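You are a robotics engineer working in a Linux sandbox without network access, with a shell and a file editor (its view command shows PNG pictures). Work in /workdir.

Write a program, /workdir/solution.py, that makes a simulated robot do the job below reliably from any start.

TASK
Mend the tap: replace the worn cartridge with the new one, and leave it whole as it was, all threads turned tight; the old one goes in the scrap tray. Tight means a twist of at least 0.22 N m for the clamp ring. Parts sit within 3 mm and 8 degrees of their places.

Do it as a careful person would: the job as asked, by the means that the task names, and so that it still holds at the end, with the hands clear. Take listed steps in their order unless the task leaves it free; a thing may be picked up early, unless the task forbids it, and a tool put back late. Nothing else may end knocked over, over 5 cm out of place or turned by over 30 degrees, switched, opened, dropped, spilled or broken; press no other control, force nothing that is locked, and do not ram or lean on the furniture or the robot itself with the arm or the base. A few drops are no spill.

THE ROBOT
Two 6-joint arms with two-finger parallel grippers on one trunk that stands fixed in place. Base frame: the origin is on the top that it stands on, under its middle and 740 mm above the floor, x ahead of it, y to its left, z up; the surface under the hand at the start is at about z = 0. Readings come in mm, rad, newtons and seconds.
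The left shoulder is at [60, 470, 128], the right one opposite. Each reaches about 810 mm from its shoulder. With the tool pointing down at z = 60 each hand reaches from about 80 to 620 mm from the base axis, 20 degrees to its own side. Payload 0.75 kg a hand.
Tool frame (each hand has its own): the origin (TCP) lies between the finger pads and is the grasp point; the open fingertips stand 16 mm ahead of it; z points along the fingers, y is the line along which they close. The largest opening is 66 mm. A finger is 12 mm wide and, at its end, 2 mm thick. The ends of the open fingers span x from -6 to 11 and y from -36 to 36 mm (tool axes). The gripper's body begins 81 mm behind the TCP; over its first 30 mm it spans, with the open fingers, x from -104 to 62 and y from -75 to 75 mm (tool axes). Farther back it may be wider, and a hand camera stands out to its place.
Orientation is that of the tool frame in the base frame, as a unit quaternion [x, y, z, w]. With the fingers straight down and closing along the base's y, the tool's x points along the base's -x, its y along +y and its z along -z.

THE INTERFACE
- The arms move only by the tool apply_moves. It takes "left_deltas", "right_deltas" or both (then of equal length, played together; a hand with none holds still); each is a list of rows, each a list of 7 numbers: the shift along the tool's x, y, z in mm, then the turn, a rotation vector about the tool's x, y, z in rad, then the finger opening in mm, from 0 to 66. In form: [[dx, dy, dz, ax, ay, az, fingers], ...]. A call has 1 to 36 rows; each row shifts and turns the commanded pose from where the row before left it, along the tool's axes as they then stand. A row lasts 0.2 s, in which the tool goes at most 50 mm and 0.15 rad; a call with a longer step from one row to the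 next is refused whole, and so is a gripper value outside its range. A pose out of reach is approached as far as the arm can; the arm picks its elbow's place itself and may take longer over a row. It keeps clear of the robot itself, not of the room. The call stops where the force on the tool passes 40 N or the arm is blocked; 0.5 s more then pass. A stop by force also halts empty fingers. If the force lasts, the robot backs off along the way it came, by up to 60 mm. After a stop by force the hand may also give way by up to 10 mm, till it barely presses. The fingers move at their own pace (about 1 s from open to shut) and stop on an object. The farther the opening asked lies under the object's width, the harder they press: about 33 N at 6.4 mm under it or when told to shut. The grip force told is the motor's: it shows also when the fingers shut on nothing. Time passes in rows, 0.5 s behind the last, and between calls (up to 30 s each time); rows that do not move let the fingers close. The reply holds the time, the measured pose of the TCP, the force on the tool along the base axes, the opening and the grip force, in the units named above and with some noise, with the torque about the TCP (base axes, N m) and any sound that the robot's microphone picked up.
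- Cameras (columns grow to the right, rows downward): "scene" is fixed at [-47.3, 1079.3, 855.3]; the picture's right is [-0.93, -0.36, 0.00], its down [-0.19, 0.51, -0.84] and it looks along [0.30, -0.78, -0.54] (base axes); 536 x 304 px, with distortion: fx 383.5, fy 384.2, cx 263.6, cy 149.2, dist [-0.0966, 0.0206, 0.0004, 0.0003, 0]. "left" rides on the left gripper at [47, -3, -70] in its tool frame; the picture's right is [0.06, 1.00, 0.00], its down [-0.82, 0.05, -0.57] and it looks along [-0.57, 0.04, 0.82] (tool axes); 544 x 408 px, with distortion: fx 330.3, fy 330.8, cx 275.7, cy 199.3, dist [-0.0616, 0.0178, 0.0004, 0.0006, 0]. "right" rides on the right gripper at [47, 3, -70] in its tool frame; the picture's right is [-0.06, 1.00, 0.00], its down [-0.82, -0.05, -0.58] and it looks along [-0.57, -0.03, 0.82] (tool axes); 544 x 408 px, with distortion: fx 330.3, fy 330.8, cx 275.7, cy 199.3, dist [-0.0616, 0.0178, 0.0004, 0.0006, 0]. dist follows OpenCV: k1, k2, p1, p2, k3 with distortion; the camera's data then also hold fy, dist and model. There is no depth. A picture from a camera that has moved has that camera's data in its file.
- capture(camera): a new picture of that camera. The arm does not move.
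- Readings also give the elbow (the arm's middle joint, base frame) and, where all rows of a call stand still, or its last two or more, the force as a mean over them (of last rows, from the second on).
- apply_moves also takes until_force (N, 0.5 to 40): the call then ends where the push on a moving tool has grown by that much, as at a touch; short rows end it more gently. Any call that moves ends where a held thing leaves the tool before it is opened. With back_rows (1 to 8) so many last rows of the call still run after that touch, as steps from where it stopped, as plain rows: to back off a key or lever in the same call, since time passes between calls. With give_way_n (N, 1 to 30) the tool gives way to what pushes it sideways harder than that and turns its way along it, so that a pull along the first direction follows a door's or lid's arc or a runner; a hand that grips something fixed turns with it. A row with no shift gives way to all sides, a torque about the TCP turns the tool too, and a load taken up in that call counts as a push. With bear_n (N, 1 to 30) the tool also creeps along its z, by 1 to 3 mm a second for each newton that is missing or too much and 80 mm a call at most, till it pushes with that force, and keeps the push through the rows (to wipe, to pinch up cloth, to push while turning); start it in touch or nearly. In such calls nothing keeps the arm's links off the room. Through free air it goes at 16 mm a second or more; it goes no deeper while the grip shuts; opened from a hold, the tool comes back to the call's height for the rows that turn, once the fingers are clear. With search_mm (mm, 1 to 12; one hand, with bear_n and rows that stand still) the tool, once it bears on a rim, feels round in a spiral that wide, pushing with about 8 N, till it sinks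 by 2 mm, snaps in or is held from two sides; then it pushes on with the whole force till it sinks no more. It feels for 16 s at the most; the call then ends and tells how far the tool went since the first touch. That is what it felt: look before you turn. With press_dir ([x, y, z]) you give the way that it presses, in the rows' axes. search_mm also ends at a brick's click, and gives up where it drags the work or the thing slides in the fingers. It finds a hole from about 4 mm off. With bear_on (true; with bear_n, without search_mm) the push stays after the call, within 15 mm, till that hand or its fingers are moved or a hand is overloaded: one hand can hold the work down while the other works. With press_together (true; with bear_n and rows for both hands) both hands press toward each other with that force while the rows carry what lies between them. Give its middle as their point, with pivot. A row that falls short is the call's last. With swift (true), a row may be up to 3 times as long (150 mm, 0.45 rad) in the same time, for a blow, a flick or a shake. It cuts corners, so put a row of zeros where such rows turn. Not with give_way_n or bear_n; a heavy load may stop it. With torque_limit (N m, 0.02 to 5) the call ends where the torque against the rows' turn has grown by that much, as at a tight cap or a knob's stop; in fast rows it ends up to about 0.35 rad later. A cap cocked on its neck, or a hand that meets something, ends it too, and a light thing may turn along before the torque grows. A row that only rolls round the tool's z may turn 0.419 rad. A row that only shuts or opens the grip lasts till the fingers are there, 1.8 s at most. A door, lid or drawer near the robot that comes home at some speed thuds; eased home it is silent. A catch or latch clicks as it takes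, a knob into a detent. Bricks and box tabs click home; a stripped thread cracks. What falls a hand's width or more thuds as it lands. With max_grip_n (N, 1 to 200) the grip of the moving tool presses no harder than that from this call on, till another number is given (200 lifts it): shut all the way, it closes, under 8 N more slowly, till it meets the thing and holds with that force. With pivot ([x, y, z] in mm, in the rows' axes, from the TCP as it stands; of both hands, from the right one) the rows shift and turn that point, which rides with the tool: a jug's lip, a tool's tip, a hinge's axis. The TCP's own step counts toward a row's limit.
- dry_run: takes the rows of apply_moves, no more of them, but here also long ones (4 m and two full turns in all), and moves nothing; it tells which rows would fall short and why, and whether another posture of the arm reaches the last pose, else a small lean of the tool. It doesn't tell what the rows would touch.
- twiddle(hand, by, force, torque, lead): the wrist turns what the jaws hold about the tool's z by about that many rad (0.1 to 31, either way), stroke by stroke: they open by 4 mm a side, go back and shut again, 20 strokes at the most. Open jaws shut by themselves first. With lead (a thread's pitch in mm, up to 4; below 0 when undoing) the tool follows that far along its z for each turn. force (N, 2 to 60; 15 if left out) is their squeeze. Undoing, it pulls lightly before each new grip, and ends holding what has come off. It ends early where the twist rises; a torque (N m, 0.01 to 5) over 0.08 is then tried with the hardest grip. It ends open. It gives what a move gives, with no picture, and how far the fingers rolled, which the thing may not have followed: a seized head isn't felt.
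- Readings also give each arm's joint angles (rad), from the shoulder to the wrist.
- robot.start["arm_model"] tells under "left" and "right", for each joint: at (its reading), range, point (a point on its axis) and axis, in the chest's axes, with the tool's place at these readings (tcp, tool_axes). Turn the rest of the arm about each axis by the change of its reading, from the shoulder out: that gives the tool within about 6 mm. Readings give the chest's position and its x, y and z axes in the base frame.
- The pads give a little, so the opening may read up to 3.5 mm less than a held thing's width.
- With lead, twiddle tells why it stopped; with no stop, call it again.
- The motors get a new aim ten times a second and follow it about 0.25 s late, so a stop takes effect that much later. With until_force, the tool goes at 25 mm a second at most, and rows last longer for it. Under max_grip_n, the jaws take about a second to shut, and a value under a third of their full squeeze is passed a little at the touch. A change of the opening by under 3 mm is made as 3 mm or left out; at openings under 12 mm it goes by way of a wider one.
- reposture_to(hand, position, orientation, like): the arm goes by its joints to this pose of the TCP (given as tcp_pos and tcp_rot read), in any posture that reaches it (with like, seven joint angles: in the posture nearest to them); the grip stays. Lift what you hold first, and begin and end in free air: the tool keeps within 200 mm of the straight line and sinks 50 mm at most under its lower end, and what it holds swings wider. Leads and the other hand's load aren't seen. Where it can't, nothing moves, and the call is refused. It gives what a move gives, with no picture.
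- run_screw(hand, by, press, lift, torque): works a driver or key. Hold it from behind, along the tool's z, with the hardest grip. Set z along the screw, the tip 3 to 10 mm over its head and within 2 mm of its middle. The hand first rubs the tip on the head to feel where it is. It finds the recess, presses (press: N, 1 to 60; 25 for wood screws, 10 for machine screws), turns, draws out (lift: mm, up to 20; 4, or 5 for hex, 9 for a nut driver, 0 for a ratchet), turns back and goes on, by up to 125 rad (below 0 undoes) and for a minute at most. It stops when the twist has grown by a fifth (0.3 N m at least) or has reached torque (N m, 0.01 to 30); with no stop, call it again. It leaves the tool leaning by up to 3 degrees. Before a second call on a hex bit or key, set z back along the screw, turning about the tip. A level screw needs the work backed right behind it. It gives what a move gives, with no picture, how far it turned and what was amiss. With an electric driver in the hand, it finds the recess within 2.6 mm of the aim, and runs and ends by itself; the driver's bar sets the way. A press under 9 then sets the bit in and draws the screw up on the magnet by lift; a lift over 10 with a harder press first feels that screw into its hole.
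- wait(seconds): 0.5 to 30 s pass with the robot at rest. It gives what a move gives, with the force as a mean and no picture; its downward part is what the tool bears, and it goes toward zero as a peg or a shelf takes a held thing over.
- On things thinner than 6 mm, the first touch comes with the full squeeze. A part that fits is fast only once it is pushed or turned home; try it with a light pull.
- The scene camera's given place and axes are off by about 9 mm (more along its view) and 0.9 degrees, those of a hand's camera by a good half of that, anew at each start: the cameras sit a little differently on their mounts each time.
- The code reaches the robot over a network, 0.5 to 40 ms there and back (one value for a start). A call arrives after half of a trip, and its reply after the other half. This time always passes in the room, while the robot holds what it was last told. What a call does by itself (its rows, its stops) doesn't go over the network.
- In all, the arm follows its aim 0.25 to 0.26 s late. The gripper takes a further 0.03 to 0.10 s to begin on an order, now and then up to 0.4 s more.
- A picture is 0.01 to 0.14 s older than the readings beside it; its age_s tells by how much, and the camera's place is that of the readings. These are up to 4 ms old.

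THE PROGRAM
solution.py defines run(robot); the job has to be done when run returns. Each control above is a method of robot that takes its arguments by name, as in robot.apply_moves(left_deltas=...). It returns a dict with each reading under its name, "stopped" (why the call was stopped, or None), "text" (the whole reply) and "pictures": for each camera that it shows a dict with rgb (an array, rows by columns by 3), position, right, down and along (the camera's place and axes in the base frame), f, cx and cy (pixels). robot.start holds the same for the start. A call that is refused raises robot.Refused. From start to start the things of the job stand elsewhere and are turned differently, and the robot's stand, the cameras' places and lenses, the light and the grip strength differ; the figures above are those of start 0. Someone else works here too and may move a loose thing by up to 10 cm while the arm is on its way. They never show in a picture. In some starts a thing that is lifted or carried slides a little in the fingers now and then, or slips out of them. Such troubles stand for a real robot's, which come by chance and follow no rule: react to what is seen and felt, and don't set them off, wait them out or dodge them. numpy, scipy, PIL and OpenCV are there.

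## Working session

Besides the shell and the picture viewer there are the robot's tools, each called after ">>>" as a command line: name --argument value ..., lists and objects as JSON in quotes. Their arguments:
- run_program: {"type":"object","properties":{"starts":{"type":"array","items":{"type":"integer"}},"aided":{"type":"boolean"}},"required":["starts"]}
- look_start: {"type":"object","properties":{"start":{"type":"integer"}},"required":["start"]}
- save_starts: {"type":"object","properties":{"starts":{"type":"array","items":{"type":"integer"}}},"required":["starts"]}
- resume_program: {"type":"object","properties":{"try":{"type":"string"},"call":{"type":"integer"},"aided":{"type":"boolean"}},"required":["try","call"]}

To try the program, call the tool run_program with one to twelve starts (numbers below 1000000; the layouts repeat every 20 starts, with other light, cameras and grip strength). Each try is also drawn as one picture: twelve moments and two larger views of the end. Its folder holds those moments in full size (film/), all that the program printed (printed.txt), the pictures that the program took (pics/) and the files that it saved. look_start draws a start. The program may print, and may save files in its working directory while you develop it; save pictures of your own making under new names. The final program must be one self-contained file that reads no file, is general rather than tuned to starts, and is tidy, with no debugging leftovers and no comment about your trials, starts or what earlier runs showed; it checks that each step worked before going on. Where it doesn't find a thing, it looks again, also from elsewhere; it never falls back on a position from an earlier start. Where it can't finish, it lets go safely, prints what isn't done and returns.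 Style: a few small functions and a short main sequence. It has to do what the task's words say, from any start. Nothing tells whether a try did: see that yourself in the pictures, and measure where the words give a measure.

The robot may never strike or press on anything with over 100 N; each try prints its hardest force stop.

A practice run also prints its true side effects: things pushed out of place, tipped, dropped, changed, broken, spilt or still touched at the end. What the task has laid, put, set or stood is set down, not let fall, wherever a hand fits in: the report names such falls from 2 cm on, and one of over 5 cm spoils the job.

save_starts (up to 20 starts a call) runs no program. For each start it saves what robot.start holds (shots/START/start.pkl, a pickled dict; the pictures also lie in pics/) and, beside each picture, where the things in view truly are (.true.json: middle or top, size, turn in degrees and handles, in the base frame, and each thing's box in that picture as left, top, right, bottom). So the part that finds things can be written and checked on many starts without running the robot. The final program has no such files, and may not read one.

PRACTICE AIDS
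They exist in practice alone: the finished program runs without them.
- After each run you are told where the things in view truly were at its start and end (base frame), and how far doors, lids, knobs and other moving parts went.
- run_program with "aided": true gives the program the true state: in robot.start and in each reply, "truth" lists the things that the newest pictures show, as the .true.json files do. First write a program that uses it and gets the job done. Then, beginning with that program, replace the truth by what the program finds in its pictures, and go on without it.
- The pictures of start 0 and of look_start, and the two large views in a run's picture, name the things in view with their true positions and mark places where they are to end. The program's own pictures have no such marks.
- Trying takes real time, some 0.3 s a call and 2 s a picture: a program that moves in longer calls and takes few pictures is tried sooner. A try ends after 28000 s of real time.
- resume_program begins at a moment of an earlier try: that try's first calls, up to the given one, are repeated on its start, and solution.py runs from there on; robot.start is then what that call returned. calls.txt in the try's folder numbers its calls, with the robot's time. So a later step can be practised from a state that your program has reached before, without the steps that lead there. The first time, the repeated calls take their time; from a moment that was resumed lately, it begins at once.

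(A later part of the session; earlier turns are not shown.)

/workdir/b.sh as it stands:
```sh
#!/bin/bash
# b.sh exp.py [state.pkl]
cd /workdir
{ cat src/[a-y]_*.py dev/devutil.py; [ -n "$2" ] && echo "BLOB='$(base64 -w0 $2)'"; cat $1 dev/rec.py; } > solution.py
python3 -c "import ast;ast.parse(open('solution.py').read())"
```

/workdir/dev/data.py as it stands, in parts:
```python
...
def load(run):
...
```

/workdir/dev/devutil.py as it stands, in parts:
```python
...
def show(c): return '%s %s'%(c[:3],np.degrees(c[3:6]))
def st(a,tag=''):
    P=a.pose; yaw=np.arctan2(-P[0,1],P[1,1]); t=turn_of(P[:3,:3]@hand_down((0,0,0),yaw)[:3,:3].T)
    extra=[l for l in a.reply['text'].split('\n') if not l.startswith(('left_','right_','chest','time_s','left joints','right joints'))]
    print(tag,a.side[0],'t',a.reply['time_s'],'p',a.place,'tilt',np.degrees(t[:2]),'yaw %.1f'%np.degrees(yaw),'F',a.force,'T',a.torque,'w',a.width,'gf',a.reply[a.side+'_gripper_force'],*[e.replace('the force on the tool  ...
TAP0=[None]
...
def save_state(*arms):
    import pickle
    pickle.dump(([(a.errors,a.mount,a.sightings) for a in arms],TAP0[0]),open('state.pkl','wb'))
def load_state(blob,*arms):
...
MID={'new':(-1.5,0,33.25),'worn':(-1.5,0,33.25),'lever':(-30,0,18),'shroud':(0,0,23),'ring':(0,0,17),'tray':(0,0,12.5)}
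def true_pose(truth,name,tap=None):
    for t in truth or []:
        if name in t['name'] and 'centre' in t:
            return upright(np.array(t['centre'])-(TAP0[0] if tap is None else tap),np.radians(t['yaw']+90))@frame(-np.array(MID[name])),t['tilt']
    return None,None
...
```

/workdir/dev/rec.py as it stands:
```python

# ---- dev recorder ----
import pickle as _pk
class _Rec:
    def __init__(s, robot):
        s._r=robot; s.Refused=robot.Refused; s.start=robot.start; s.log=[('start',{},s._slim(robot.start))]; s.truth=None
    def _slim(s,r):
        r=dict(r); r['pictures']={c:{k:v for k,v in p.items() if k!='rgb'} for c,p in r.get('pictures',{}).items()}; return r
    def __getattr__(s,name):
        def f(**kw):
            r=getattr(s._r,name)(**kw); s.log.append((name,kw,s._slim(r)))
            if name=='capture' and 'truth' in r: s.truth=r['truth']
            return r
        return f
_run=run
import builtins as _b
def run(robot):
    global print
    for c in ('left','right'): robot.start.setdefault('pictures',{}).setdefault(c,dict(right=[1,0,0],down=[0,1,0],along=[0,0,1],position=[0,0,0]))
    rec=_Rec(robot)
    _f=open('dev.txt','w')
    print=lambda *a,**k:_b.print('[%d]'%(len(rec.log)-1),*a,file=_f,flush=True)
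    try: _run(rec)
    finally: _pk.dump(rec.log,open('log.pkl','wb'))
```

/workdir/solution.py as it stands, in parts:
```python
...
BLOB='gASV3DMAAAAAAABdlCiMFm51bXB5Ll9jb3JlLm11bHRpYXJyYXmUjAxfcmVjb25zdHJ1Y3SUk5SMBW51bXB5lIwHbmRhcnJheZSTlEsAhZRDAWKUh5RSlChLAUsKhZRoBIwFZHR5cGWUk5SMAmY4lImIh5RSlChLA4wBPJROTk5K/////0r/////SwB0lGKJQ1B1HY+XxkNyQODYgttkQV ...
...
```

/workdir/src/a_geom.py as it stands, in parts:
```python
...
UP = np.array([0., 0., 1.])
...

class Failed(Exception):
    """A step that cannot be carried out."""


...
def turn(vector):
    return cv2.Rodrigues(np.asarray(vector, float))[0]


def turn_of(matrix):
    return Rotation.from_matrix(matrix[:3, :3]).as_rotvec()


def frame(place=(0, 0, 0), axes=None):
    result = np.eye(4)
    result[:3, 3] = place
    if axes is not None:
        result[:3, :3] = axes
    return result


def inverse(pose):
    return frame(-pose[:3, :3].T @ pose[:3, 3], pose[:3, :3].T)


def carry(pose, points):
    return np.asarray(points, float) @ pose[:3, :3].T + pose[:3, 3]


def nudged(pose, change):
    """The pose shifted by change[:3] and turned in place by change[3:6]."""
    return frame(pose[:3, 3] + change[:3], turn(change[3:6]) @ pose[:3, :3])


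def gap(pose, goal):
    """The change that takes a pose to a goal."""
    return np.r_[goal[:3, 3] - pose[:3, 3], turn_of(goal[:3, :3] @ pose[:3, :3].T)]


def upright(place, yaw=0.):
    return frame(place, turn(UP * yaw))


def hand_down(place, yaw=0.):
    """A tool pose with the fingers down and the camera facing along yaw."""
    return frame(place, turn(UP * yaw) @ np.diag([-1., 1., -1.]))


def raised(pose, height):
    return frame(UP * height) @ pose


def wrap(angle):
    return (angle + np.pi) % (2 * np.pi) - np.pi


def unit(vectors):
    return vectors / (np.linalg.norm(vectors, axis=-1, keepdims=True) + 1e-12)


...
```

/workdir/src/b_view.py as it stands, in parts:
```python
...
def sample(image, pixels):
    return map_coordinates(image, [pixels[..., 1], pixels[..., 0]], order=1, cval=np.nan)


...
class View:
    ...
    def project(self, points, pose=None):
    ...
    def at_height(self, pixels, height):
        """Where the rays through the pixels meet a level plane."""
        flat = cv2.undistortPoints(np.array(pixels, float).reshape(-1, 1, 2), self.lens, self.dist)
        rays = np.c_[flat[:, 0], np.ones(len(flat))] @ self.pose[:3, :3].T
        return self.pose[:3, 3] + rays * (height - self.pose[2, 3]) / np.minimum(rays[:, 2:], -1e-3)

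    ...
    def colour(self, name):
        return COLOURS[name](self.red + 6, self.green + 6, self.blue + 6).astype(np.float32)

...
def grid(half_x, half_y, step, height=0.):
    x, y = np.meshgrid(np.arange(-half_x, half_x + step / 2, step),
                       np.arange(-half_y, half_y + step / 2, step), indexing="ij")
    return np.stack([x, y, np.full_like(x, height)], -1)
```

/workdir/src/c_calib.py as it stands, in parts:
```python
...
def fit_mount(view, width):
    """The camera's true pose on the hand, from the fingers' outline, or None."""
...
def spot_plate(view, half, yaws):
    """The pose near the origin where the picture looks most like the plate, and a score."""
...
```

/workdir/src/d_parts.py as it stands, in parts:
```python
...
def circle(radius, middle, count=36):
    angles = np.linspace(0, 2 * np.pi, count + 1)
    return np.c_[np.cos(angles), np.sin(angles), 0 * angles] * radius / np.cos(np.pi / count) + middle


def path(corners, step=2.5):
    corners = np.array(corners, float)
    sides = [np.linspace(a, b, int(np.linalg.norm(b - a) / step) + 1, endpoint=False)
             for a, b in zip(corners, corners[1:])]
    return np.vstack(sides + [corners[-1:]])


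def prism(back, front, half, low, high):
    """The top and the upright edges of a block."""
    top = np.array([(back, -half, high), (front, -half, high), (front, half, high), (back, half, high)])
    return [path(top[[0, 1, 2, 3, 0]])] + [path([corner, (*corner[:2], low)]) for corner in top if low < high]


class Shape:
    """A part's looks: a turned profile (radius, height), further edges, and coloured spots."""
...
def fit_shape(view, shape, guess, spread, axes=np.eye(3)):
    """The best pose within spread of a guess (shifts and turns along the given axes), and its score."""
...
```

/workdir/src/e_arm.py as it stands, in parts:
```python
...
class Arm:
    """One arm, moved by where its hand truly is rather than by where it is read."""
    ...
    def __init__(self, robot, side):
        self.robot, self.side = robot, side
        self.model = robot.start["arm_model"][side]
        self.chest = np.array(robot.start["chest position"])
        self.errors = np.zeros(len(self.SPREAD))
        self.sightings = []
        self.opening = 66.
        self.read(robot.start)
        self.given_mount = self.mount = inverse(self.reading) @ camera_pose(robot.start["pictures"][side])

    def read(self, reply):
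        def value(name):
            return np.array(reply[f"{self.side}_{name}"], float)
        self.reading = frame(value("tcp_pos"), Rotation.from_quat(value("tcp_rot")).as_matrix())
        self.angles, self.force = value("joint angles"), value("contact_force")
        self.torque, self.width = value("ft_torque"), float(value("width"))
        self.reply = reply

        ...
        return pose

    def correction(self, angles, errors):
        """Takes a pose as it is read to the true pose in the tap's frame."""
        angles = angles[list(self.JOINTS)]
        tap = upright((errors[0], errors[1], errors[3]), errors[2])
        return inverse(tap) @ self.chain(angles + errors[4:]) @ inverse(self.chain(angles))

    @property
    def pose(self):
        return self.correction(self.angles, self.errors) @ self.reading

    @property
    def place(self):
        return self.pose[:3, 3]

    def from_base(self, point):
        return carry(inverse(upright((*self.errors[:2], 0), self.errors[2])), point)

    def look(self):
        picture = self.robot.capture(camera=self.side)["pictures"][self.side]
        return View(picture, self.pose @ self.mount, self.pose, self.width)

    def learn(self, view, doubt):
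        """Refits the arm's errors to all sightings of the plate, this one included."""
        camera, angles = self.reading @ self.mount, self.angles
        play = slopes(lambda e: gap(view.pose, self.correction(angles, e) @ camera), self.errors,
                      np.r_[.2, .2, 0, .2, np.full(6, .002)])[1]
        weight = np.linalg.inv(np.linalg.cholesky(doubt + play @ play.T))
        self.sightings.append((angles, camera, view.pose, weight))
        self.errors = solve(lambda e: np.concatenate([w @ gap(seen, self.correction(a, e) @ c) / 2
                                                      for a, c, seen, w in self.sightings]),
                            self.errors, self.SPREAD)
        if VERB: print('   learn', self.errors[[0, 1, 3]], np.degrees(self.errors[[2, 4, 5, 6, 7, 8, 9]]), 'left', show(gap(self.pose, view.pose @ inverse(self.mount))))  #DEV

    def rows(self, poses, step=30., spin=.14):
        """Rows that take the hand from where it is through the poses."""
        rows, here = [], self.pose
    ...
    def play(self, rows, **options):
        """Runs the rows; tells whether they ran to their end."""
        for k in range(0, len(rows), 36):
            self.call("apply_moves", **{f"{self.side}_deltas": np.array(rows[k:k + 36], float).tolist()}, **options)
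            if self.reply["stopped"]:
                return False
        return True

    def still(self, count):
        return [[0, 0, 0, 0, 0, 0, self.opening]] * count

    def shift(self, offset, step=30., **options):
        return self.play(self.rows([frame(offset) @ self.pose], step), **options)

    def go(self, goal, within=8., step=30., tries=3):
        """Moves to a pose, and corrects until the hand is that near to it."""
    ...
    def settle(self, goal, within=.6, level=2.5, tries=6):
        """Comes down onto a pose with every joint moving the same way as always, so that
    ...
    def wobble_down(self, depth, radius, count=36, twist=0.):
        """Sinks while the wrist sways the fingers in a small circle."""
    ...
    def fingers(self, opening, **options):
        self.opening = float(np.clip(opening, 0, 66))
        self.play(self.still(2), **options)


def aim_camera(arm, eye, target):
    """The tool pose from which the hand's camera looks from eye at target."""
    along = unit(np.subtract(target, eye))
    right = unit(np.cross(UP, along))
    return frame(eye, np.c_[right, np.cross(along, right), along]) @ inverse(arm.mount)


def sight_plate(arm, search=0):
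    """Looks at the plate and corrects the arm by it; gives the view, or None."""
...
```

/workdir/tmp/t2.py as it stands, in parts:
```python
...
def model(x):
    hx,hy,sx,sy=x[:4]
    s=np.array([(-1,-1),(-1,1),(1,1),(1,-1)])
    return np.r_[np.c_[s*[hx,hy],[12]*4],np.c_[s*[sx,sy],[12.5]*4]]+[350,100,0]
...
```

```bash
cd /workdir && cat >> src/d_parts.py <<'E'
class Part:
    """A part of the tap. Heights are those of its foot, but for grip and top, which count from it."""

    def __init__(self, name, shape, seat, entry, grip, width, top=None, press=None, turns=range(-180, 180, 15)):
        self.name, self.shape = name, shape
        self.seat, self.entry = seat, entry  # where it sits, and where it meets the tap on its way down
        self.grip, self.width, self.turns = grip, width, np.radians(turns)  # how it may be gripped
        self.top, self.press = top, press  # the face on which it is pressed home, and the opening for that
        self.pose = upright(UP * seat)

    def on_tap(self):
        return np.hypot(*self.pose[:2, 3]) < 15 and self.pose[2, 3] > 80


def cup(radius, height, hole, colour):
    profile = [(radius, 0), (radius, height - .8), (radius - .4, height)]
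    return Shape(profile, profile + [(hole, height)], [], {colour: circle(17, UP * height, 12)})


def cartridge(name, colour):
    profile = [(15, 0), (15, 34.5), (8.5, 34.6), (8.5, 43), (4.6, 43.1), (4.6, 64.5), (3.5, 66.5)]
    lines = (prism(-4.6, 4.6, 4.6, 43, 64.5) + prism(-4.6, 4.6, 4.6, 43, 43)
             + prism(-3.5, 3.5, 3.5, 66.5, 66.5) + prism(-18, -14.7, 3.5, 0, 29))
    shape = Shape(profile, profile[1:4:2], lines, {colour: circle(12.5, UP * 34.5, 8)})
    return Part(name, shape, seat=92, entry=110, grip=63.5, width=8, top=43, press=12, turns=(0, 90, -90, 180))


def lever():
    profile = [(22, 0), (22, 25.5), (20, 28)]
    lines = [circle(2.4, (-8, y, 28), 10) for y in (-6, 6)]
    lines.append(path([(-22, -11.7, 25), (-81.7, -8, 37), (-81.7, 8, 37), (-22, 11.7, 25)], 3))
    shape = Shape(profile, profile[1:], lines, {"chrome": circle(16, UP * 28, 8), "red": [(-8, 6, 28)]})
    return Part("lever", shape, seat=139, entry=159, grip=23, width=42, top=28, press=20,
                turns=(0, 20, -20, 40, -40))


E
cat > src/f_bench.py <<'E'
# ------------------------------------------------------------------- table

class Bench:
    """The arms, the parts, and what is known of the table around the tap."""

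    CELLS = grid(500, 500, 5.)

    def __init__(self, robot):
        self.left, self.right = self.arms = Arm(robot, "left"), Arm(robot, "right")
        self.lever = lever()
        self.shroud = Part("shroud", cup(24.9, 46, 11, "chrome"), seat=92, entry=132, grip=35, width=48,
                           top=46, press=34)
        self.ring = Part("ring", cup(21.8, 34, 10.3, "brass"), seat=98, entry=127, grip=26, width=43)
        self.worn, self.new = cartridge("worn cartridge", "wood"), cartridge("new cartridge", "blue")
        self.parts = [self.lever, self.shroud, self.ring, self.worn, self.new]
        self.bare = np.zeros(self.CELLS.shape[:2], bool)
        self.tray = None

    def note(self, view):
        """Notes where the picture shows the bare table."""
        seen = np.nan_to_num(sample(view.colour("table"), view.project(self.CELLS))) > .5
        self.bare |= cv2.medianBlur(seen.astype(np.uint8), 3) > 0

    def distance(self, place):
        return np.linalg.norm((self.CELLS - place)[..., :2], axis=-1)

    def heights(self, without=None):
        """How high things stand at each cell; unknown things count as steep hills."""
        heights = np.minimum(8 * cv2.distanceTransform((~self.bare).astype(np.uint8), cv2.DIST_L2, 3), 270)
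        mast = self.left.from_base((0, 0, 0))
        columns = [((0, 0, 110), 27), (mast + UP * 70, 55), (mast + UP * 270, 25)]
        columns += [((x, 0, 92), 14) for x in range(-110, 0, 10)]
        for part in self.parts:
            if part is not without:
                top = part.pose[2, 3] + part.shape.height
                columns += [((*part.pose[:2, 3], top), part.shape.radius)]
        if without is not self.lever:
            columns += [(carry(self.lever.pose, (x, 0, 37)), 12) for x in range(-75, -20, 10)]
        for place, radius in columns:
            heights = np.maximum(heights, place[2] * (self.distance(place) < radius))
        return heights.astype(np.float32)

    def headroom(self, arm, poses, without=None):
        """How far each pose would have to rise for the hand and its load to clear everything."""
        half = arm.width / 2
        body = [grid(10, half + 5, 5., 16.), grid(20, half + 25, 10., -30.), grid(80, 75, 15., -81.) - (20, 0, 0),
                grid(10, 20, 10., -60.) + (55, 0, 0)]
        points = np.vstack([piece.reshape(-1, 3) for piece in body])
        if arm.load:
            foot = grid(*[arm.load.shape.radius] * 2, 8.).reshape(-1, 3)
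            points = np.vstack([points, carry(arm.held, np.vstack([foot, arm.load.shape.points]))])
        heights = cv2.dilate(self.heights(without or arm.load), np.ones((3, 3)))
        places = np.array([carry(pose, points) for pose in poses])
        cells = np.clip(np.rint((places - self.CELLS[0, 0]) / 5).astype(int), 0, len(heights) - 1)
        return (heights[cells[..., 0], cells[..., 1]] - places[..., 2]).max(1)

    def free_spot(self, part, arms, near):
        """A place on the bare table for a part, with room around it and in the arms' reach."""
        room = 5 * cv2.distanceTransform((self.heights(part) == 0).astype(np.uint8), cv2.DIST_L2, 5)
        if part is self.lever:
            room = np.minimum(room, np.roll(room, 12, 0))
        reach = np.array([self.distance(arm.shoulder) for arm in arms])
        score = np.minimum(room, 70) - .05 * self.distance(near) - .3 * np.maximum(reach.max(0) - 490, 0)
        score[(reach.max(0) > REACH - 10) | (reach.min(0) < 240) | (room < part.shape.radius + 10)] = -np.inf
        if not np.isfinite(score.max()):
            raise Failed(f"there is no room for the {part.name}")
        return self.CELLS.reshape(-1, 3)[score.argmax()]


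def travel(bench, arm, goal):
    """Takes the hand to a pose, over whatever stands in the way."""
    start = arm.pose
    change = gap(start, goal)[:3]
    spin = arm.unwound(goal) - arm.unwound(start)
    rest = gap(nudged(start, np.r_[0, 0, 0, 0, 0, spin]), goal)
    shares = np.linspace(0, 1, 2 + int(max(np.linalg.norm(change) / 25, abs(spin) / .13)))
    way = [nudged(nudged(start, np.r_[0, 0, 0, 0, 0, spin * share]), rest * share) for share in shares]
    line = np.array([pose[2, 3] for pose in way])
    needed = line + np.maximum(bench.headroom(arm, way) + 14, 0)
    needed = np.minimum(np.maximum.accumulate(needed), np.maximum.accumulate(needed[::-1])[::-1])
    lifts = np.maximum(np.minimum(needed, 260) - line, 0)
    if lifts[0] > 4:
        arm.go(arm.in_reach(raised(start, lifts[0])), 6)
    if not arm.play(arm.rows([arm.in_reach(raised(pose, lift)) for pose, lift in zip(way, lifts)][1:]
                             + [arm.in_reach(goal)])):
        raise Failed(f"the {arm.side} arm was stopped on its way: {arm.reply['stopped']}")


def make_way(bench, arm):
    """Takes a hand up and off to its own side."""
    side = 1 if arm.side == "left" else -1
    rest = hand_down(arm.from_base((190, 260 * side, 270)))
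    if np.linalg.norm(arm.place - rest[:3, 3]) > 40:
        travel(bench, arm, rest)


def find_tap(arm):
    """Finds where the camera sits on the hand, and roughly where the tap stands."""
    side, mount = 1 if arm.side == "left" else -1, None
    for x, y, yaw in ((190, 200, -.8), (160, 180, -.3), (260, 200, -1.4), (150, 260, .2)):
        arm.go(hand_down((x, side * y, 300), side * yaw))
        view = arm.look()
        score, plate = spot_plate(view, 450, np.radians(np.arange(-90, 90, 10)))
        view.pose = arm.given_mount
        mount = fit_mount(view, arm.width) if mount is None else mount
        print('find_tap', arm.side, score, plate[:3, 3], mount is not None and show(gap(arm.given_mount, mount)))  #DEV
        if score > .3 and mount is not None:
            arm.mount, arm.errors[:3] = mount, (*plate[:2, 3], turn_of(plate)[2])
            return
    raise Failed(f"the {arm.side} hand's camera does not find the tap")


def calibrate(arm, poses):
    """Measures the arm's errors by looking at the plate from the poses; gives the views."""
    views = []
    for pose in poses:
        arm.go(arm.in_reach(pose))
        views.append(sight_plate(arm, 40 if len(arm.sightings) < 3 else 0))
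    if len(arm.sightings) < 3:
        raise Failed(f"the {arm.side} hand's camera cannot make out the tap's plate")
    return [view for view in views if view]


def patches(view, colour, height):
    """The patches of a colour, as if they lay at a height: middle, length and width of each."""
    mask = cv2.morphologyEx(view.colour(colour).astype(np.uint8), cv2.MORPH_OPEN, np.ones((3, 3)))
    for outline in cv2.findContours(mask, cv2.RETR_EXTERNAL, cv2.CHAIN_APPROX_NONE)[0]:
        middle, size, _ = cv2.minAreaRect(view.at_height(outline, height)[:, :2].astype(np.float32))
        yield np.array([*middle, 0]), max(size), min(size)


def spot_tray(view):
    """The middle of the scrap tray if the picture shows all of it, else None."""
    for middle, length, width in patches(view, "red", 22):
        if abs(length - 123) < 18 and abs(width - 93) < 18:
            return middle


def survey(bench):
    """Calibrates both arms and finds the new cartridge, the tray and the free table."""
    left, right = bench.arms
    find_tap(right)
    find_tap(left)
    views = calibrate(left, [hand_down(place, np.radians(yaw)) for *place, yaw in (
        (-70, 0, 260, 0), (-25, 0, 220, 0), (-10, 40, 215, -45), (0, 60, 215, -90), (30, 30, 215, -135),
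        (-20, 130, 215, -80), (-80, 120, 150, -55))])
    make_way(bench, left)
    views += calibrate(right, [hand_down(place, np.radians(yaw)) for *place, yaw in (
        (-70, -130, 270, 60), (0, -130, 220, 90), (-90, -130, 190, 30), (-70, -140, 140, 65), (10, -160, 140, 115))])
    best = .12
    for arm, x, y, yaw in ((right, 170, -330, 60), (right, 170, -330, 130), (right, 100, -240, 0),
                           (left, 130, 230, 0), (left, 230, 340, -100)):
        arm.go(hand_down(arm.from_base((x, y, 270)), np.radians(yaw)))
        views.append(arm.look())
    for view in views:
        bench.note(view)
        if spot_tray(view) is not None:
            bench.tray = spot_tray(view)
        for middle, length, width in patches(view, "blue", 25):
            if 22 < width < 45 and length < 80:
                pose, score = fit_shape(view, bench.new.shape, frame(middle), (15, 15, 0, 0, 0, .8))
                print('blue', middle, length, width, score)  #DEV
                if score > best:
                    best, bench.new.pose = score, pose
    if bench.new.on_tap() or bench.tray is None:
        raise Failed("the new cartridge or the scrap tray is nowhere to be seen")


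E
cat > src/g_work.py <<'E'
# ------------------------------------------------------------------ seeing

def locate(arm, part, reach, rise=3., spin=.15, tilt=0.):
    """Looks for the part near where it was; tells whether it is there."""
    spin *= len(part.turns) < 9
    pose, score = fit_shape(arm.look(), part.shape, part.pose, (reach, reach, rise, tilt, tilt, spin))
    report(arm, part, 'locate', pose, score)  #DEV
    if score > .15:
        part.pose = pose
    return score > .15


def held_pose(arm):
    """Looks how the load sits between the fingers; gives its pose in the tap's frame."""
    part, score = arm.load, 0
    if abs(arm.width - part.width) < 4:
        spread = (6, 1, 8, .01, .25, .12 * (len(part.turns) < 9))
        part.pose, score = fit_shape(arm.look(), part.shape, arm.pose @ arm.held, spread, arm.pose[:3, :3])
        report(arm, part, 'held', part.pose, score)  #DEV
    if score < .1:
        raise Failed(f"the {part.name} is not properly in the fingers")
    arm.held = inverse(arm.pose) @ part.pose
    return part.pose


def look_down(bench, arm, place, height):
    """Brings the camera over a place."""
    yaw = arm.bearing(place) + (1.2 if arm.side == "left" else -1.2)
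    eye = np.array([*place[:2], height])
    travel(bench, arm, aim_camera(arm, eye, eye + (.4 * np.cos(yaw), .4 * np.sin(yaw), -1)))


def find(bench, arm, part):
    """Finds a loose part, looking from further places until it shows."""
    last = part.pose[:3, 3] * (1, 1, 0)
    for offset in ((-30, 0), (-110, 0), (0, 90), (0, -90), (60, 0)):
        look_down(bench, arm, last + (*offset, 0), 270)
        if locate(arm, part, 8, spin=np.pi) or locate(arm, part, 120, 0, np.pi):
            return
    raise Failed(f"the {part.name} is nowhere to be seen")


def find_key(bench, arm, part):
    """Turns the cartridge's pose to the side on which its key shows from straight above."""
    look_down(bench, arm, part.pose[:3, 3], 200)
    view = arm.look()
    pose, score = fit_shape(view, part.shape, part.pose, (8, 8, 3, 0, 0, .8))
    report(arm, part, 'key', pose, score)  #DEV
    options = [pose @ upright((0, 0, 0), k * np.pi / 2) for k in range(4)]
    key = grid(.5, 2, .5, 29.).reshape(-1, 3) - (16.7, 0, 0)
    shares = [sample(view.colour("blue"), view.project(carry(option, key))).mean() for option in options]
    print('   key', np.array(shares))  #DEV
    if not (score > .15 and np.diff(np.sort(shares))[-1] > .3):
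        raise Failed("the cartridge's key does not show")
    part.pose = options[int(np.argmax(shares))]


def find_tray(bench, arm):
    for offset in ((-40, 0), (-110, 0), (-20, 80), (-20, -80), (50, 0)):
        look_down(bench, arm, bench.tray + (*offset, 0), 330)
        middle = spot_tray(arm.look())
        if middle is not None:
            bench.tray = middle
            return
    raise Failed("the scrap tray is nowhere to be seen")


# ---------------------------------------------------------------- handling

def choose_grip(bench, arm, part):
    """The hand's pose on a loose part that leaves the most room and suits the wrist, also at the tap."""
    grips = [upright((0, 0, 0), angle) @ hand_down((2.5, 0, part.grip)) for angle in part.turns]
    costs = np.maximum(bench.headroom(arm, [part.pose @ grip for grip in grips], part), 0) + abs(part.turns)
    for k, grip in enumerate(grips):
        poses = [part.pose @ grip] + [grip] * (arm is bench.left)
        costs[k] += 500 * any(abs(arm.unwound(pose) - arm.bearing(pose[:3, 3])) > 2.85 for pose in poses)
    return grips[costs.argmin()]


def close_on(arm, part):
    arm.fingers(0)
    arm.load, arm.held = part, inverse(arm.pose) @ part.pose
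    arm.held[1, 3] = 0
    held_pose(arm)


def pick_up(bench, arm, part):
    """Grips a loose part, looking again at each stage of the way down."""
    if part is bench.new:
        find_key(bench, arm, part)
    arm.fingers(min(66, part.width + 26))
    grip = choose_grip(bench, arm, part)
    travel(bench, arm, raised(part.pose @ grip, 45))
    for _ in range(4):
        if not locate(arm, part, 8):
            raise Failed(f"the {part.name} is no longer where it was")
        miss = gap(arm.pose, part.pose @ grip)
        if np.hypot(*miss[:2]) < 1.6 and abs(miss[2]) < 2.5:
            return close_on(arm, part)
        arm.settle(part.pose @ grip, 1, 2)
    raise Failed(f"the hand does not get to the {part.name}")


def lower(arm, depth, push, step=5.):
    """Sinks by up to depth until the hand bears with that push; tells whether it does."""
    floor, free = arm.place[2] - depth, arm.force[2]
    for _ in range(int((depth + 3 * push) / step)):
        arm.shift(-UP * step, step / 2)
        st(arm, '   lower')  #DEV
        if arm.force[2] - free > push or arm.place[2] < floor or arm.reply["stopped"]:
            break
    return arm.place[2] >= floor


def let_go(arm):
    """Opens the fingers and draws them up clear of what they held."""
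    arm.fingers(min(66, arm.width + 24))
    arm.load = None
    arm.shift(UP * 50, 12)


def set_down(bench, arm, place):
    """Stands the load on the table, or in the tray, at a place."""
    part = arm.load
    yaw = np.arctan2(*(arm.pose @ arm.held)[1::-1, 0])
    hands = [upright(place, yaw + angle) @ inverse(arm.held) for angle in np.radians([0, 30, -30, 60, -60, 90, -90])]
    costs = np.maximum(bench.headroom(arm, hands), 0) * (place[2] == 0) + np.arange(len(hands))
    costs += [500 * (abs(arm.unwound(hand) - arm.bearing(place)) > 2.8) for hand in hands]
    goal = hands[costs.argmin()] @ arm.held
    travel(bench, arm, raised(goal, 30) @ inverse(arm.held))
    held_pose(arm)
    arm.settle(raised(goal, 9) @ inverse(arm.held), 4, 4, 3)
    lower(arm, 20, 5)
    held_pose(arm)
    let_go(arm)
    part.pose = upright((*part.pose[:2, 3], place[2]), np.arctan2(*part.pose[1::-1, 0]))


def twist(arm):
    return -arm.torque @ arm.reading[:3, 2]


def ring_stroke(bench, arm, way, **options):
    """Grips the ring anew and turns it by one sweep of the wrist; way is 1 to undo, -1 to do up."""
    ring, yaw = bench.ring, arm.bearing(np.zeros(3)) - way * SWEEP / 2
    arm.fingers(60)
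    travel_round(arm, hand_down(arm.place * UP, yaw))
    arm.go(hand_down(UP * (ring.seat + 2 + ring.grip), yaw) @ frame((-1, 0, 0)), 2)
    arm.fingers(0)
    st(arm, '   stroke')  #DEV
    if abs(arm.width - ring.width) > 4:
        raise Failed("the fingers do not close on the ring")
    return arm.play([[0, 0, -.06 * way, 0, 0, -way * SWEEP / 30, 0]] * 30, **options)


def travel_round(arm, goal):
    spin = arm.unwound(goal) - arm.unwound(arm.pose)
    count = int(abs(spin) / .35) + 1
    arm.play([[0, 0, 0, 0, 0, -spin / count, arm.opening]] * count)


def unscrew(bench, arm):
    """Undoes the ring until a light pull lifts it."""
    for stroke in range(8):
        ring_stroke(bench, arm, 1)
        if stroke >= 3:
            arm.fingers(60)
            travel_round(arm, hand_down((0, 0, 0), -1.2))
            arm.go(hand_down(UP * (bench.ring.seat + 4 + bench.ring.grip), -1.2) @ frame((-2, 0, 0)), 1.5)
            arm.fingers(0)
            arm.play([[0, 0, 0, 0, 0, -.15, 0]] * 8)
            height = arm.place[2]
            for _ in range(6):
                arm.shift(UP * 6, 3)
                st(arm, '   pull')  #DEV
                if arm.place[2] > height + 6:
                    bench.ring.pose = upright(UP * (arm.place[2] - bench.ring.grip))
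                    return close_on(arm, bench.ring)
                if arm.force[2] < -16:
                    break
    raise Failed("the ring does not come undone")


def take_off(bench, arm, part):
    """Lifts a part off the tap."""
    arm.fingers(min(66, part.width + 26))
    grip = hand_down((2.5, 0, part.grip))
    travel(bench, arm, raised(grip, part.seat + 55))
    if not locate(arm, part, 3, 8, tilt=.05):
        raise Failed(f"the {part.name} does not show on the tap")
    arm.settle(upright(part.pose[:3, 3] * UP) @ grip, 1, 2)
    if part is bench.ring:
        unscrew(bench, arm)
    else:
        close_on(arm, part)
    clear = 125 if part.seat == part.entry - 18 else 172
    for _ in range(3):
        rise = clear - held_pose(arm)[2, 3]
        if rise < 5:
            return
        arm.shift(UP * (rise + 6), 6)
        st(arm, '   lift')  #DEV
    raise Failed(f"the {part.name} does not come off")


def tighten(bench, arm):
    """Does the ring up until it stops, and then on to a measured twist."""
    drag = []
    for _ in range(8):
        if ring_stroke(bench, arm, -1, torque_limit=.3):
            drag.append(twist(arm))
            continue
        for _ in range(10):
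            arm.play([[0, 0, 0, 0, 0, .02, 0]] + arm.still(2))
            st(arm, '   tight %.2f' % twist(arm))  #DEV
            if twist(arm) > np.median(drag or [.1]) + TIGHT:
                return let_go(arm)
    raise Failed("the ring does not come tight")


def ease_on(arm, offset):
    """Feels the load down onto the tap with a light push; tells whether it got to its seat."""
    part = arm.load
    rest = part.seat + 4 * (part.top is None)
    held_pose(arm)
    arm.settle(frame(offset + UP * (part.entry + 7)) @ inverse(arm.held))
    free, stalls = arm.force[2], 0
    while stalls < 3:
        height = arm.place[2]
        left = (arm.pose @ arm.held)[2, 3] - rest
        if not arm.wobble_down(np.clip(min(left + 6, 12) - (arm.force[2] - free), 0, 12), 2 + stalls, twist=.04):
            break
        st(arm, '   wobble')  #DEV
        if held_pose(arm)[2, 3] < rest + 2.5:
            return True
        stalls += height - arm.place[2] < 2
    return part.top is not None and held_pose(arm)[2, 3] < rest + 7


def put_on(bench, arm):
    """Fits the load on the tap, makes it fast and checks that it sits."""
    part = arm.load
    travel(bench, arm, frame(UP * (135 if part is bench.new else 176)) @ inverse(arm.held))
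    for offset in np.array([(0, 0, 0), (-1.2, 1.2, 0), (1.2, 1.2, 0), (-1.2, -1.2, 0), (1.2, -1.2, 0)]):
        if ease_on(arm, offset):
            break
        arm.shift(UP * (part.entry + 25 - part.pose[2, 3]), 8)
    else:
        raise Failed(f"the {part.name} does not go on")
    arm.load = None
    part.pose = upright(UP * part.seat)
    if part is bench.ring:
        tighten(bench, arm)
    else:
        let_go(arm)
        arm.fingers(part.press)
        arm.settle(hand_down((2.8, 0, part.seat + part.top + 16 + 10)), 1, 4)
        lower(arm, 16, 24, 7)
        arm.shift(UP * 55, 12)
        arm.fingers(66)
    if not (locate(arm, part, 3, 8, .2, .1) and abs(part.pose[2, 3] - part.seat) < 2
            and np.linalg.norm(turn_of(part.pose)) < .11):
        raise Failed(f"the {part.name} does not sit right")


def bring(bench, part, target):
    """Brings a part from wherever it is to the "table", the "tray" or the "tap"."""
    for _ in range(7):
        arm = bench.left if bench.left.reaches(part.pose[:3, 3]) else bench.right
        if target == "tray" and not part.on_tap() and not arm.reaches(bench.tray):
            arm = bench.right if bench.right.reaches(part.pose[:3, 3]) else arm
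        print('BRING', part.name, target, arm.side)  #DEV
        try:
            make_way(bench, bench.right if arm is bench.left else bench.left)
            if part.on_tap():
                take_off(bench, arm, part)
            else:
                if target == "tray":
                    find_tray(bench, arm)
                find(bench, arm, part)
                if not arm.reaches(part.pose[:3, 3], 10):
                    continue
                pick_up(bench, arm, part)
            if target == "table":
                return set_down(bench, arm, bench.free_spot(part, [arm], (-30, 130, 0)))
            if target == "tap" and arm is bench.left:
                return put_on(bench, arm)
            if target == "tray" and arm.reaches(bench.tray):
                return set_down(bench, arm, bench.tray + UP * 4)
            set_down(bench, arm, bench.free_spot(part, bench.arms, (-60, -120, 0)))
        except Failed as trouble:
            print(f"Trying again: {trouble}")
            raise  #DEV
    raise Failed(f"the {part.name} could not be brought to the {target}")


def run(robot):
    bench = Bench(robot)
    steps = [(bench.lever, "table"), (bench.shroud, "table"), (bench.ring, "table"), (bench.worn, "tray"),
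             (bench.new, "tap"), (bench.ring, "tap"), (bench.shroud, "tap"), (bench.lever, "tap")]
    try:
        if not restore(bench, steps):  #DEV
            survey(bench)
        while steps:
            keep(bench, steps)  #DEV
            bring(bench, *steps[0])
            steps.pop(0)
    except Failed as trouble:
        print(f"Stopped, as {trouble}. Not done:", ", ".join(f"{part.name} to the {to}" for part, to in steps))
        return  #DEV
    for arm in bench.arms:
        make_way(bench, arm)
E
python3 - <<'E'
s=open('/workdir/src/e_arm.py').read()
s=s.replace("        self.opening = 66.\n","        self.opening, self.load, self.held = 66., None, None\n")
s=s.replace('''    def look(self):''','''    @property
    def shoulder(self):
        return self.from_base(self.chest + self.model["point"][1])

    def bearing(self, place):
        return np.arctan2(*(place - self.shoulder)[1::-1])

    def unwound(self, pose):
        """The hand's yaw at a pose, counted the way round that the wrist can turn."""
        bearing = self.bearing(pose[:3, 3])
        return bearing + wrap(np.arctan2(-pose[0, 1], pose[1, 1]) - bearing)

    def reaches(self, place, extra=0.):
        return np.hypot(*(place - self.shoulder)[:2]) < REACH + extra

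    def in_reach(self, pose):
        """The pose, drawn toward the shoulder as far as the arm's length asks."""
        wrist = carry(pose, (0, 0, -200)) - self.shoulder
        out = wrist * (1, 1, 0)
        return frame(-unit(out) * max(0, np.linalg.norm(out) - np.sqrt(598 ** 2 - wrist[2] ** 2))) @ pose

    def look(self):''')
open('/workdir/src/e_arm.py','w').write(s)
s=open('/workdir/src/a_geom.py').read()
s=s.replace('''

class Failed''','''REACH = 555.  # from the shoulder, for work with the fingers down
SWEEP = 4.8  # rad by which the wrist turns the ring in one grip
TIGHT = .36  # N m, with a margin over the 0.22 asked


class Failed''',1).replace("-35.)])REACH","-35.)])\nREACH")
open('/workdir/src/a_geom.py','w').write(s)
E
cat >> dev/devutil.py <<'E'
def report(arm,part,what,pose,score):
    truth=getattr(arm.robot,'truth',None); s=''
    if truth and TAP0[0] is not None:
        T,tilt=true_pose(truth,part.name.split()[0])
        if T is not None: s='ERR %s yaw %.0f | true tilt %d'%((pose[:3,3]+pose[:3,:3]@MID[part.name.split()[0]]-carry(T,MID[part.name.split()[0]])).round(1),np.degrees(wrap(np.arctan2(pose[1,0],pose[0,0])-turn_of(T)[2]))*(len(part.turns)<9),tilt)
    print('  ',what,part.name.split()[0],arm.side[0],'%.2f'%score,pose[:3,3].round(1),'tilt',np.degrees(pose[:2,2]).round(1),s, 'hand %s'%(inverse(arm.pose)@pose)[:3,3].round(1) if what=='held' else '')
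def keep(bench,steps):
    import pickle
    n=len(bench.left.robot.log)-1+BASE[0]
    pickle.dump(([(a.errors,a.mount,a.sightings) for a in bench.arms],TAP0[0]),open('state.pkl','wb'))
    pickle.dump(dict(arms=[(a.errors,a.mount,a.sightings,a.opening) for a in bench.arms],tap=TAP0[0],poses=[p.pose for p in bench.parts],bare=np.packbits(bench.bare),tray=bench.tray,left=len(steps),n=n),open('keep_%d.pkl'%n,'wb'))
    print('KEEP',n)
    if len(steps)==8: cv2.imwrite('map.png',np.clip(bench.heights()*.8+30*(bench.heights()>0),0,255).astype(np.uint8)[::-1,::-1]); print('tray',bench.tray,'new',bench.new.pose[:3,3])
BASE=[0]
def restore(bench,steps):
    import pickle,base64
    if 'BLOB' not in globals(): return False
    S=pickle.loads(base64.b64decode(BLOB)); TAP0[0]=S['tap']; BASE[0]=S['n']
    for a,s in zip(bench.arms,S['arms']): a.errors,a.mount,a.sightings,a.opening=s
    for p,q in zip(bench.parts,S['poses']): p.pose=q
    bench.bare=np.unpackbits(S['bare'])[:bench.bare.size].reshape(bench.bare.shape)>0; bench.tray=S['tray']; del steps[:len(steps)-S['left']]
    return True
E
python3 - <<'E'
s=open('/workdir/dev/rec.py').read()
s=s.replace("""s.truth=r['truth']
""","""s.truth=r['truth']
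            if TAP0[0] is None:
                for t in r.get('truth') or []:
                    if t['name']=='chrome shroud': TAP0[0]=np.array(t['centre'])*[1,1,0]
            if r.get('stopped') or r.get('heard'): print('      !!',(r.get('stopped') or '')[:110],r.get('heard') or '')
""")
s=s.replace("""    print=lambda *a,**k:_b.print('[%d]'%(len(rec.log)-1),*a,file=_f,flush=True)
""","""    def print(*a,**k):
        _b.print('[%d]'%(len(rec.log)-1),*a,file=_f,flush=True)
        if str(a[0]).startswith(('Trying','Stopped')): _b.print(len(rec.log)-1,a[0][:90])
""")
open('/workdir/dev/rec.py','w').write(s)
E
echo "VERB=True" > dev/v.py; ./b.sh dev/v.py; sed -n 14,24p src/a_geom.py
```

```text
SCREWS = np.array([(x, y, 14.5) for x in (-35, 35) for y in (-50, 50)])
# One finger's outline as the hand camera sees it (tool axes, y from the pad).
FINGER = np.array([(16., 19.6, -25.), (7.8, 1.4, 16.), (7.75, 0., 16.),
                   (-2.15, 0., 16.), (-20.6, 5.1, -35.)])
REACH = 555.  # from the shoulder, for work with the fingers down
SWEEP = 4.8  # rad by which the wrist turns the ring in one grip
TIGHT = .36  # N m, with a margin over the 0.22 asked


class Failed(Exception):
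    """A step that cannot be carried out."""
```

>>> run_program --starts '[3]' --aided true

```text
start 3: the program ran to its end; ended at 287 s after 203 calls; force stops 0; side effects: none; picture: runs/019_start3/film.png
truly, at the start (base frame, mm): new cartridge middle [306.0, -58.0, 33.0], turned 61.0 degrees; tap lever middle [320.0, 100.0, 157.0], turned -90.0 degrees; chrome shroud middle [350.0, 100.0, 115.0], turned -90.0 degrees; scrap tray top [186.0, -111.0, 4.0], turned 44.0 degrees; scrap tray middle [186.0, -111.0, 13.0], turned 44.0 degrees; leaflet middle [567.0, 270.0, 133.0], turned -79.0 degrees
truly, at the end (base frame, mm): new cartridge middle [306.0, -58.0, 33.0], turned 61.0 degrees; tap lever middle [289.0, 230.0, 18.0], turned -91.0 degrees; clamp ring middle [409.0, 230.0, 17.0], turned -29.0 degrees; chrome shroud middle [320.0, 321.0, 23.0], turned -91.0 degrees; worn cartridge middle [185.0, -113.0, 37.0], turned -86.0 degrees; scrap tray top [186.0, -111.0, 4.0], turned 44.0 degrees; scrap tray middle [186.0, -111.0, 13.0], turned 44.0 degrees; leaflet middle [567.0, 270.0, 133.0], turned -79.0 degrees
solution.py:665: RuntimeWarning: overflow encountered in multiply
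  heights = np.minimum(8 * cv2.distanceTransform((~self.bare).astype(np.uint8), cv2.DIST_L2, 3), 270)
203 Trying again: the new cartridge is nowhere to be seen
203 Stopped, as the new cartridge is nowhere to be seen. Not done:
```

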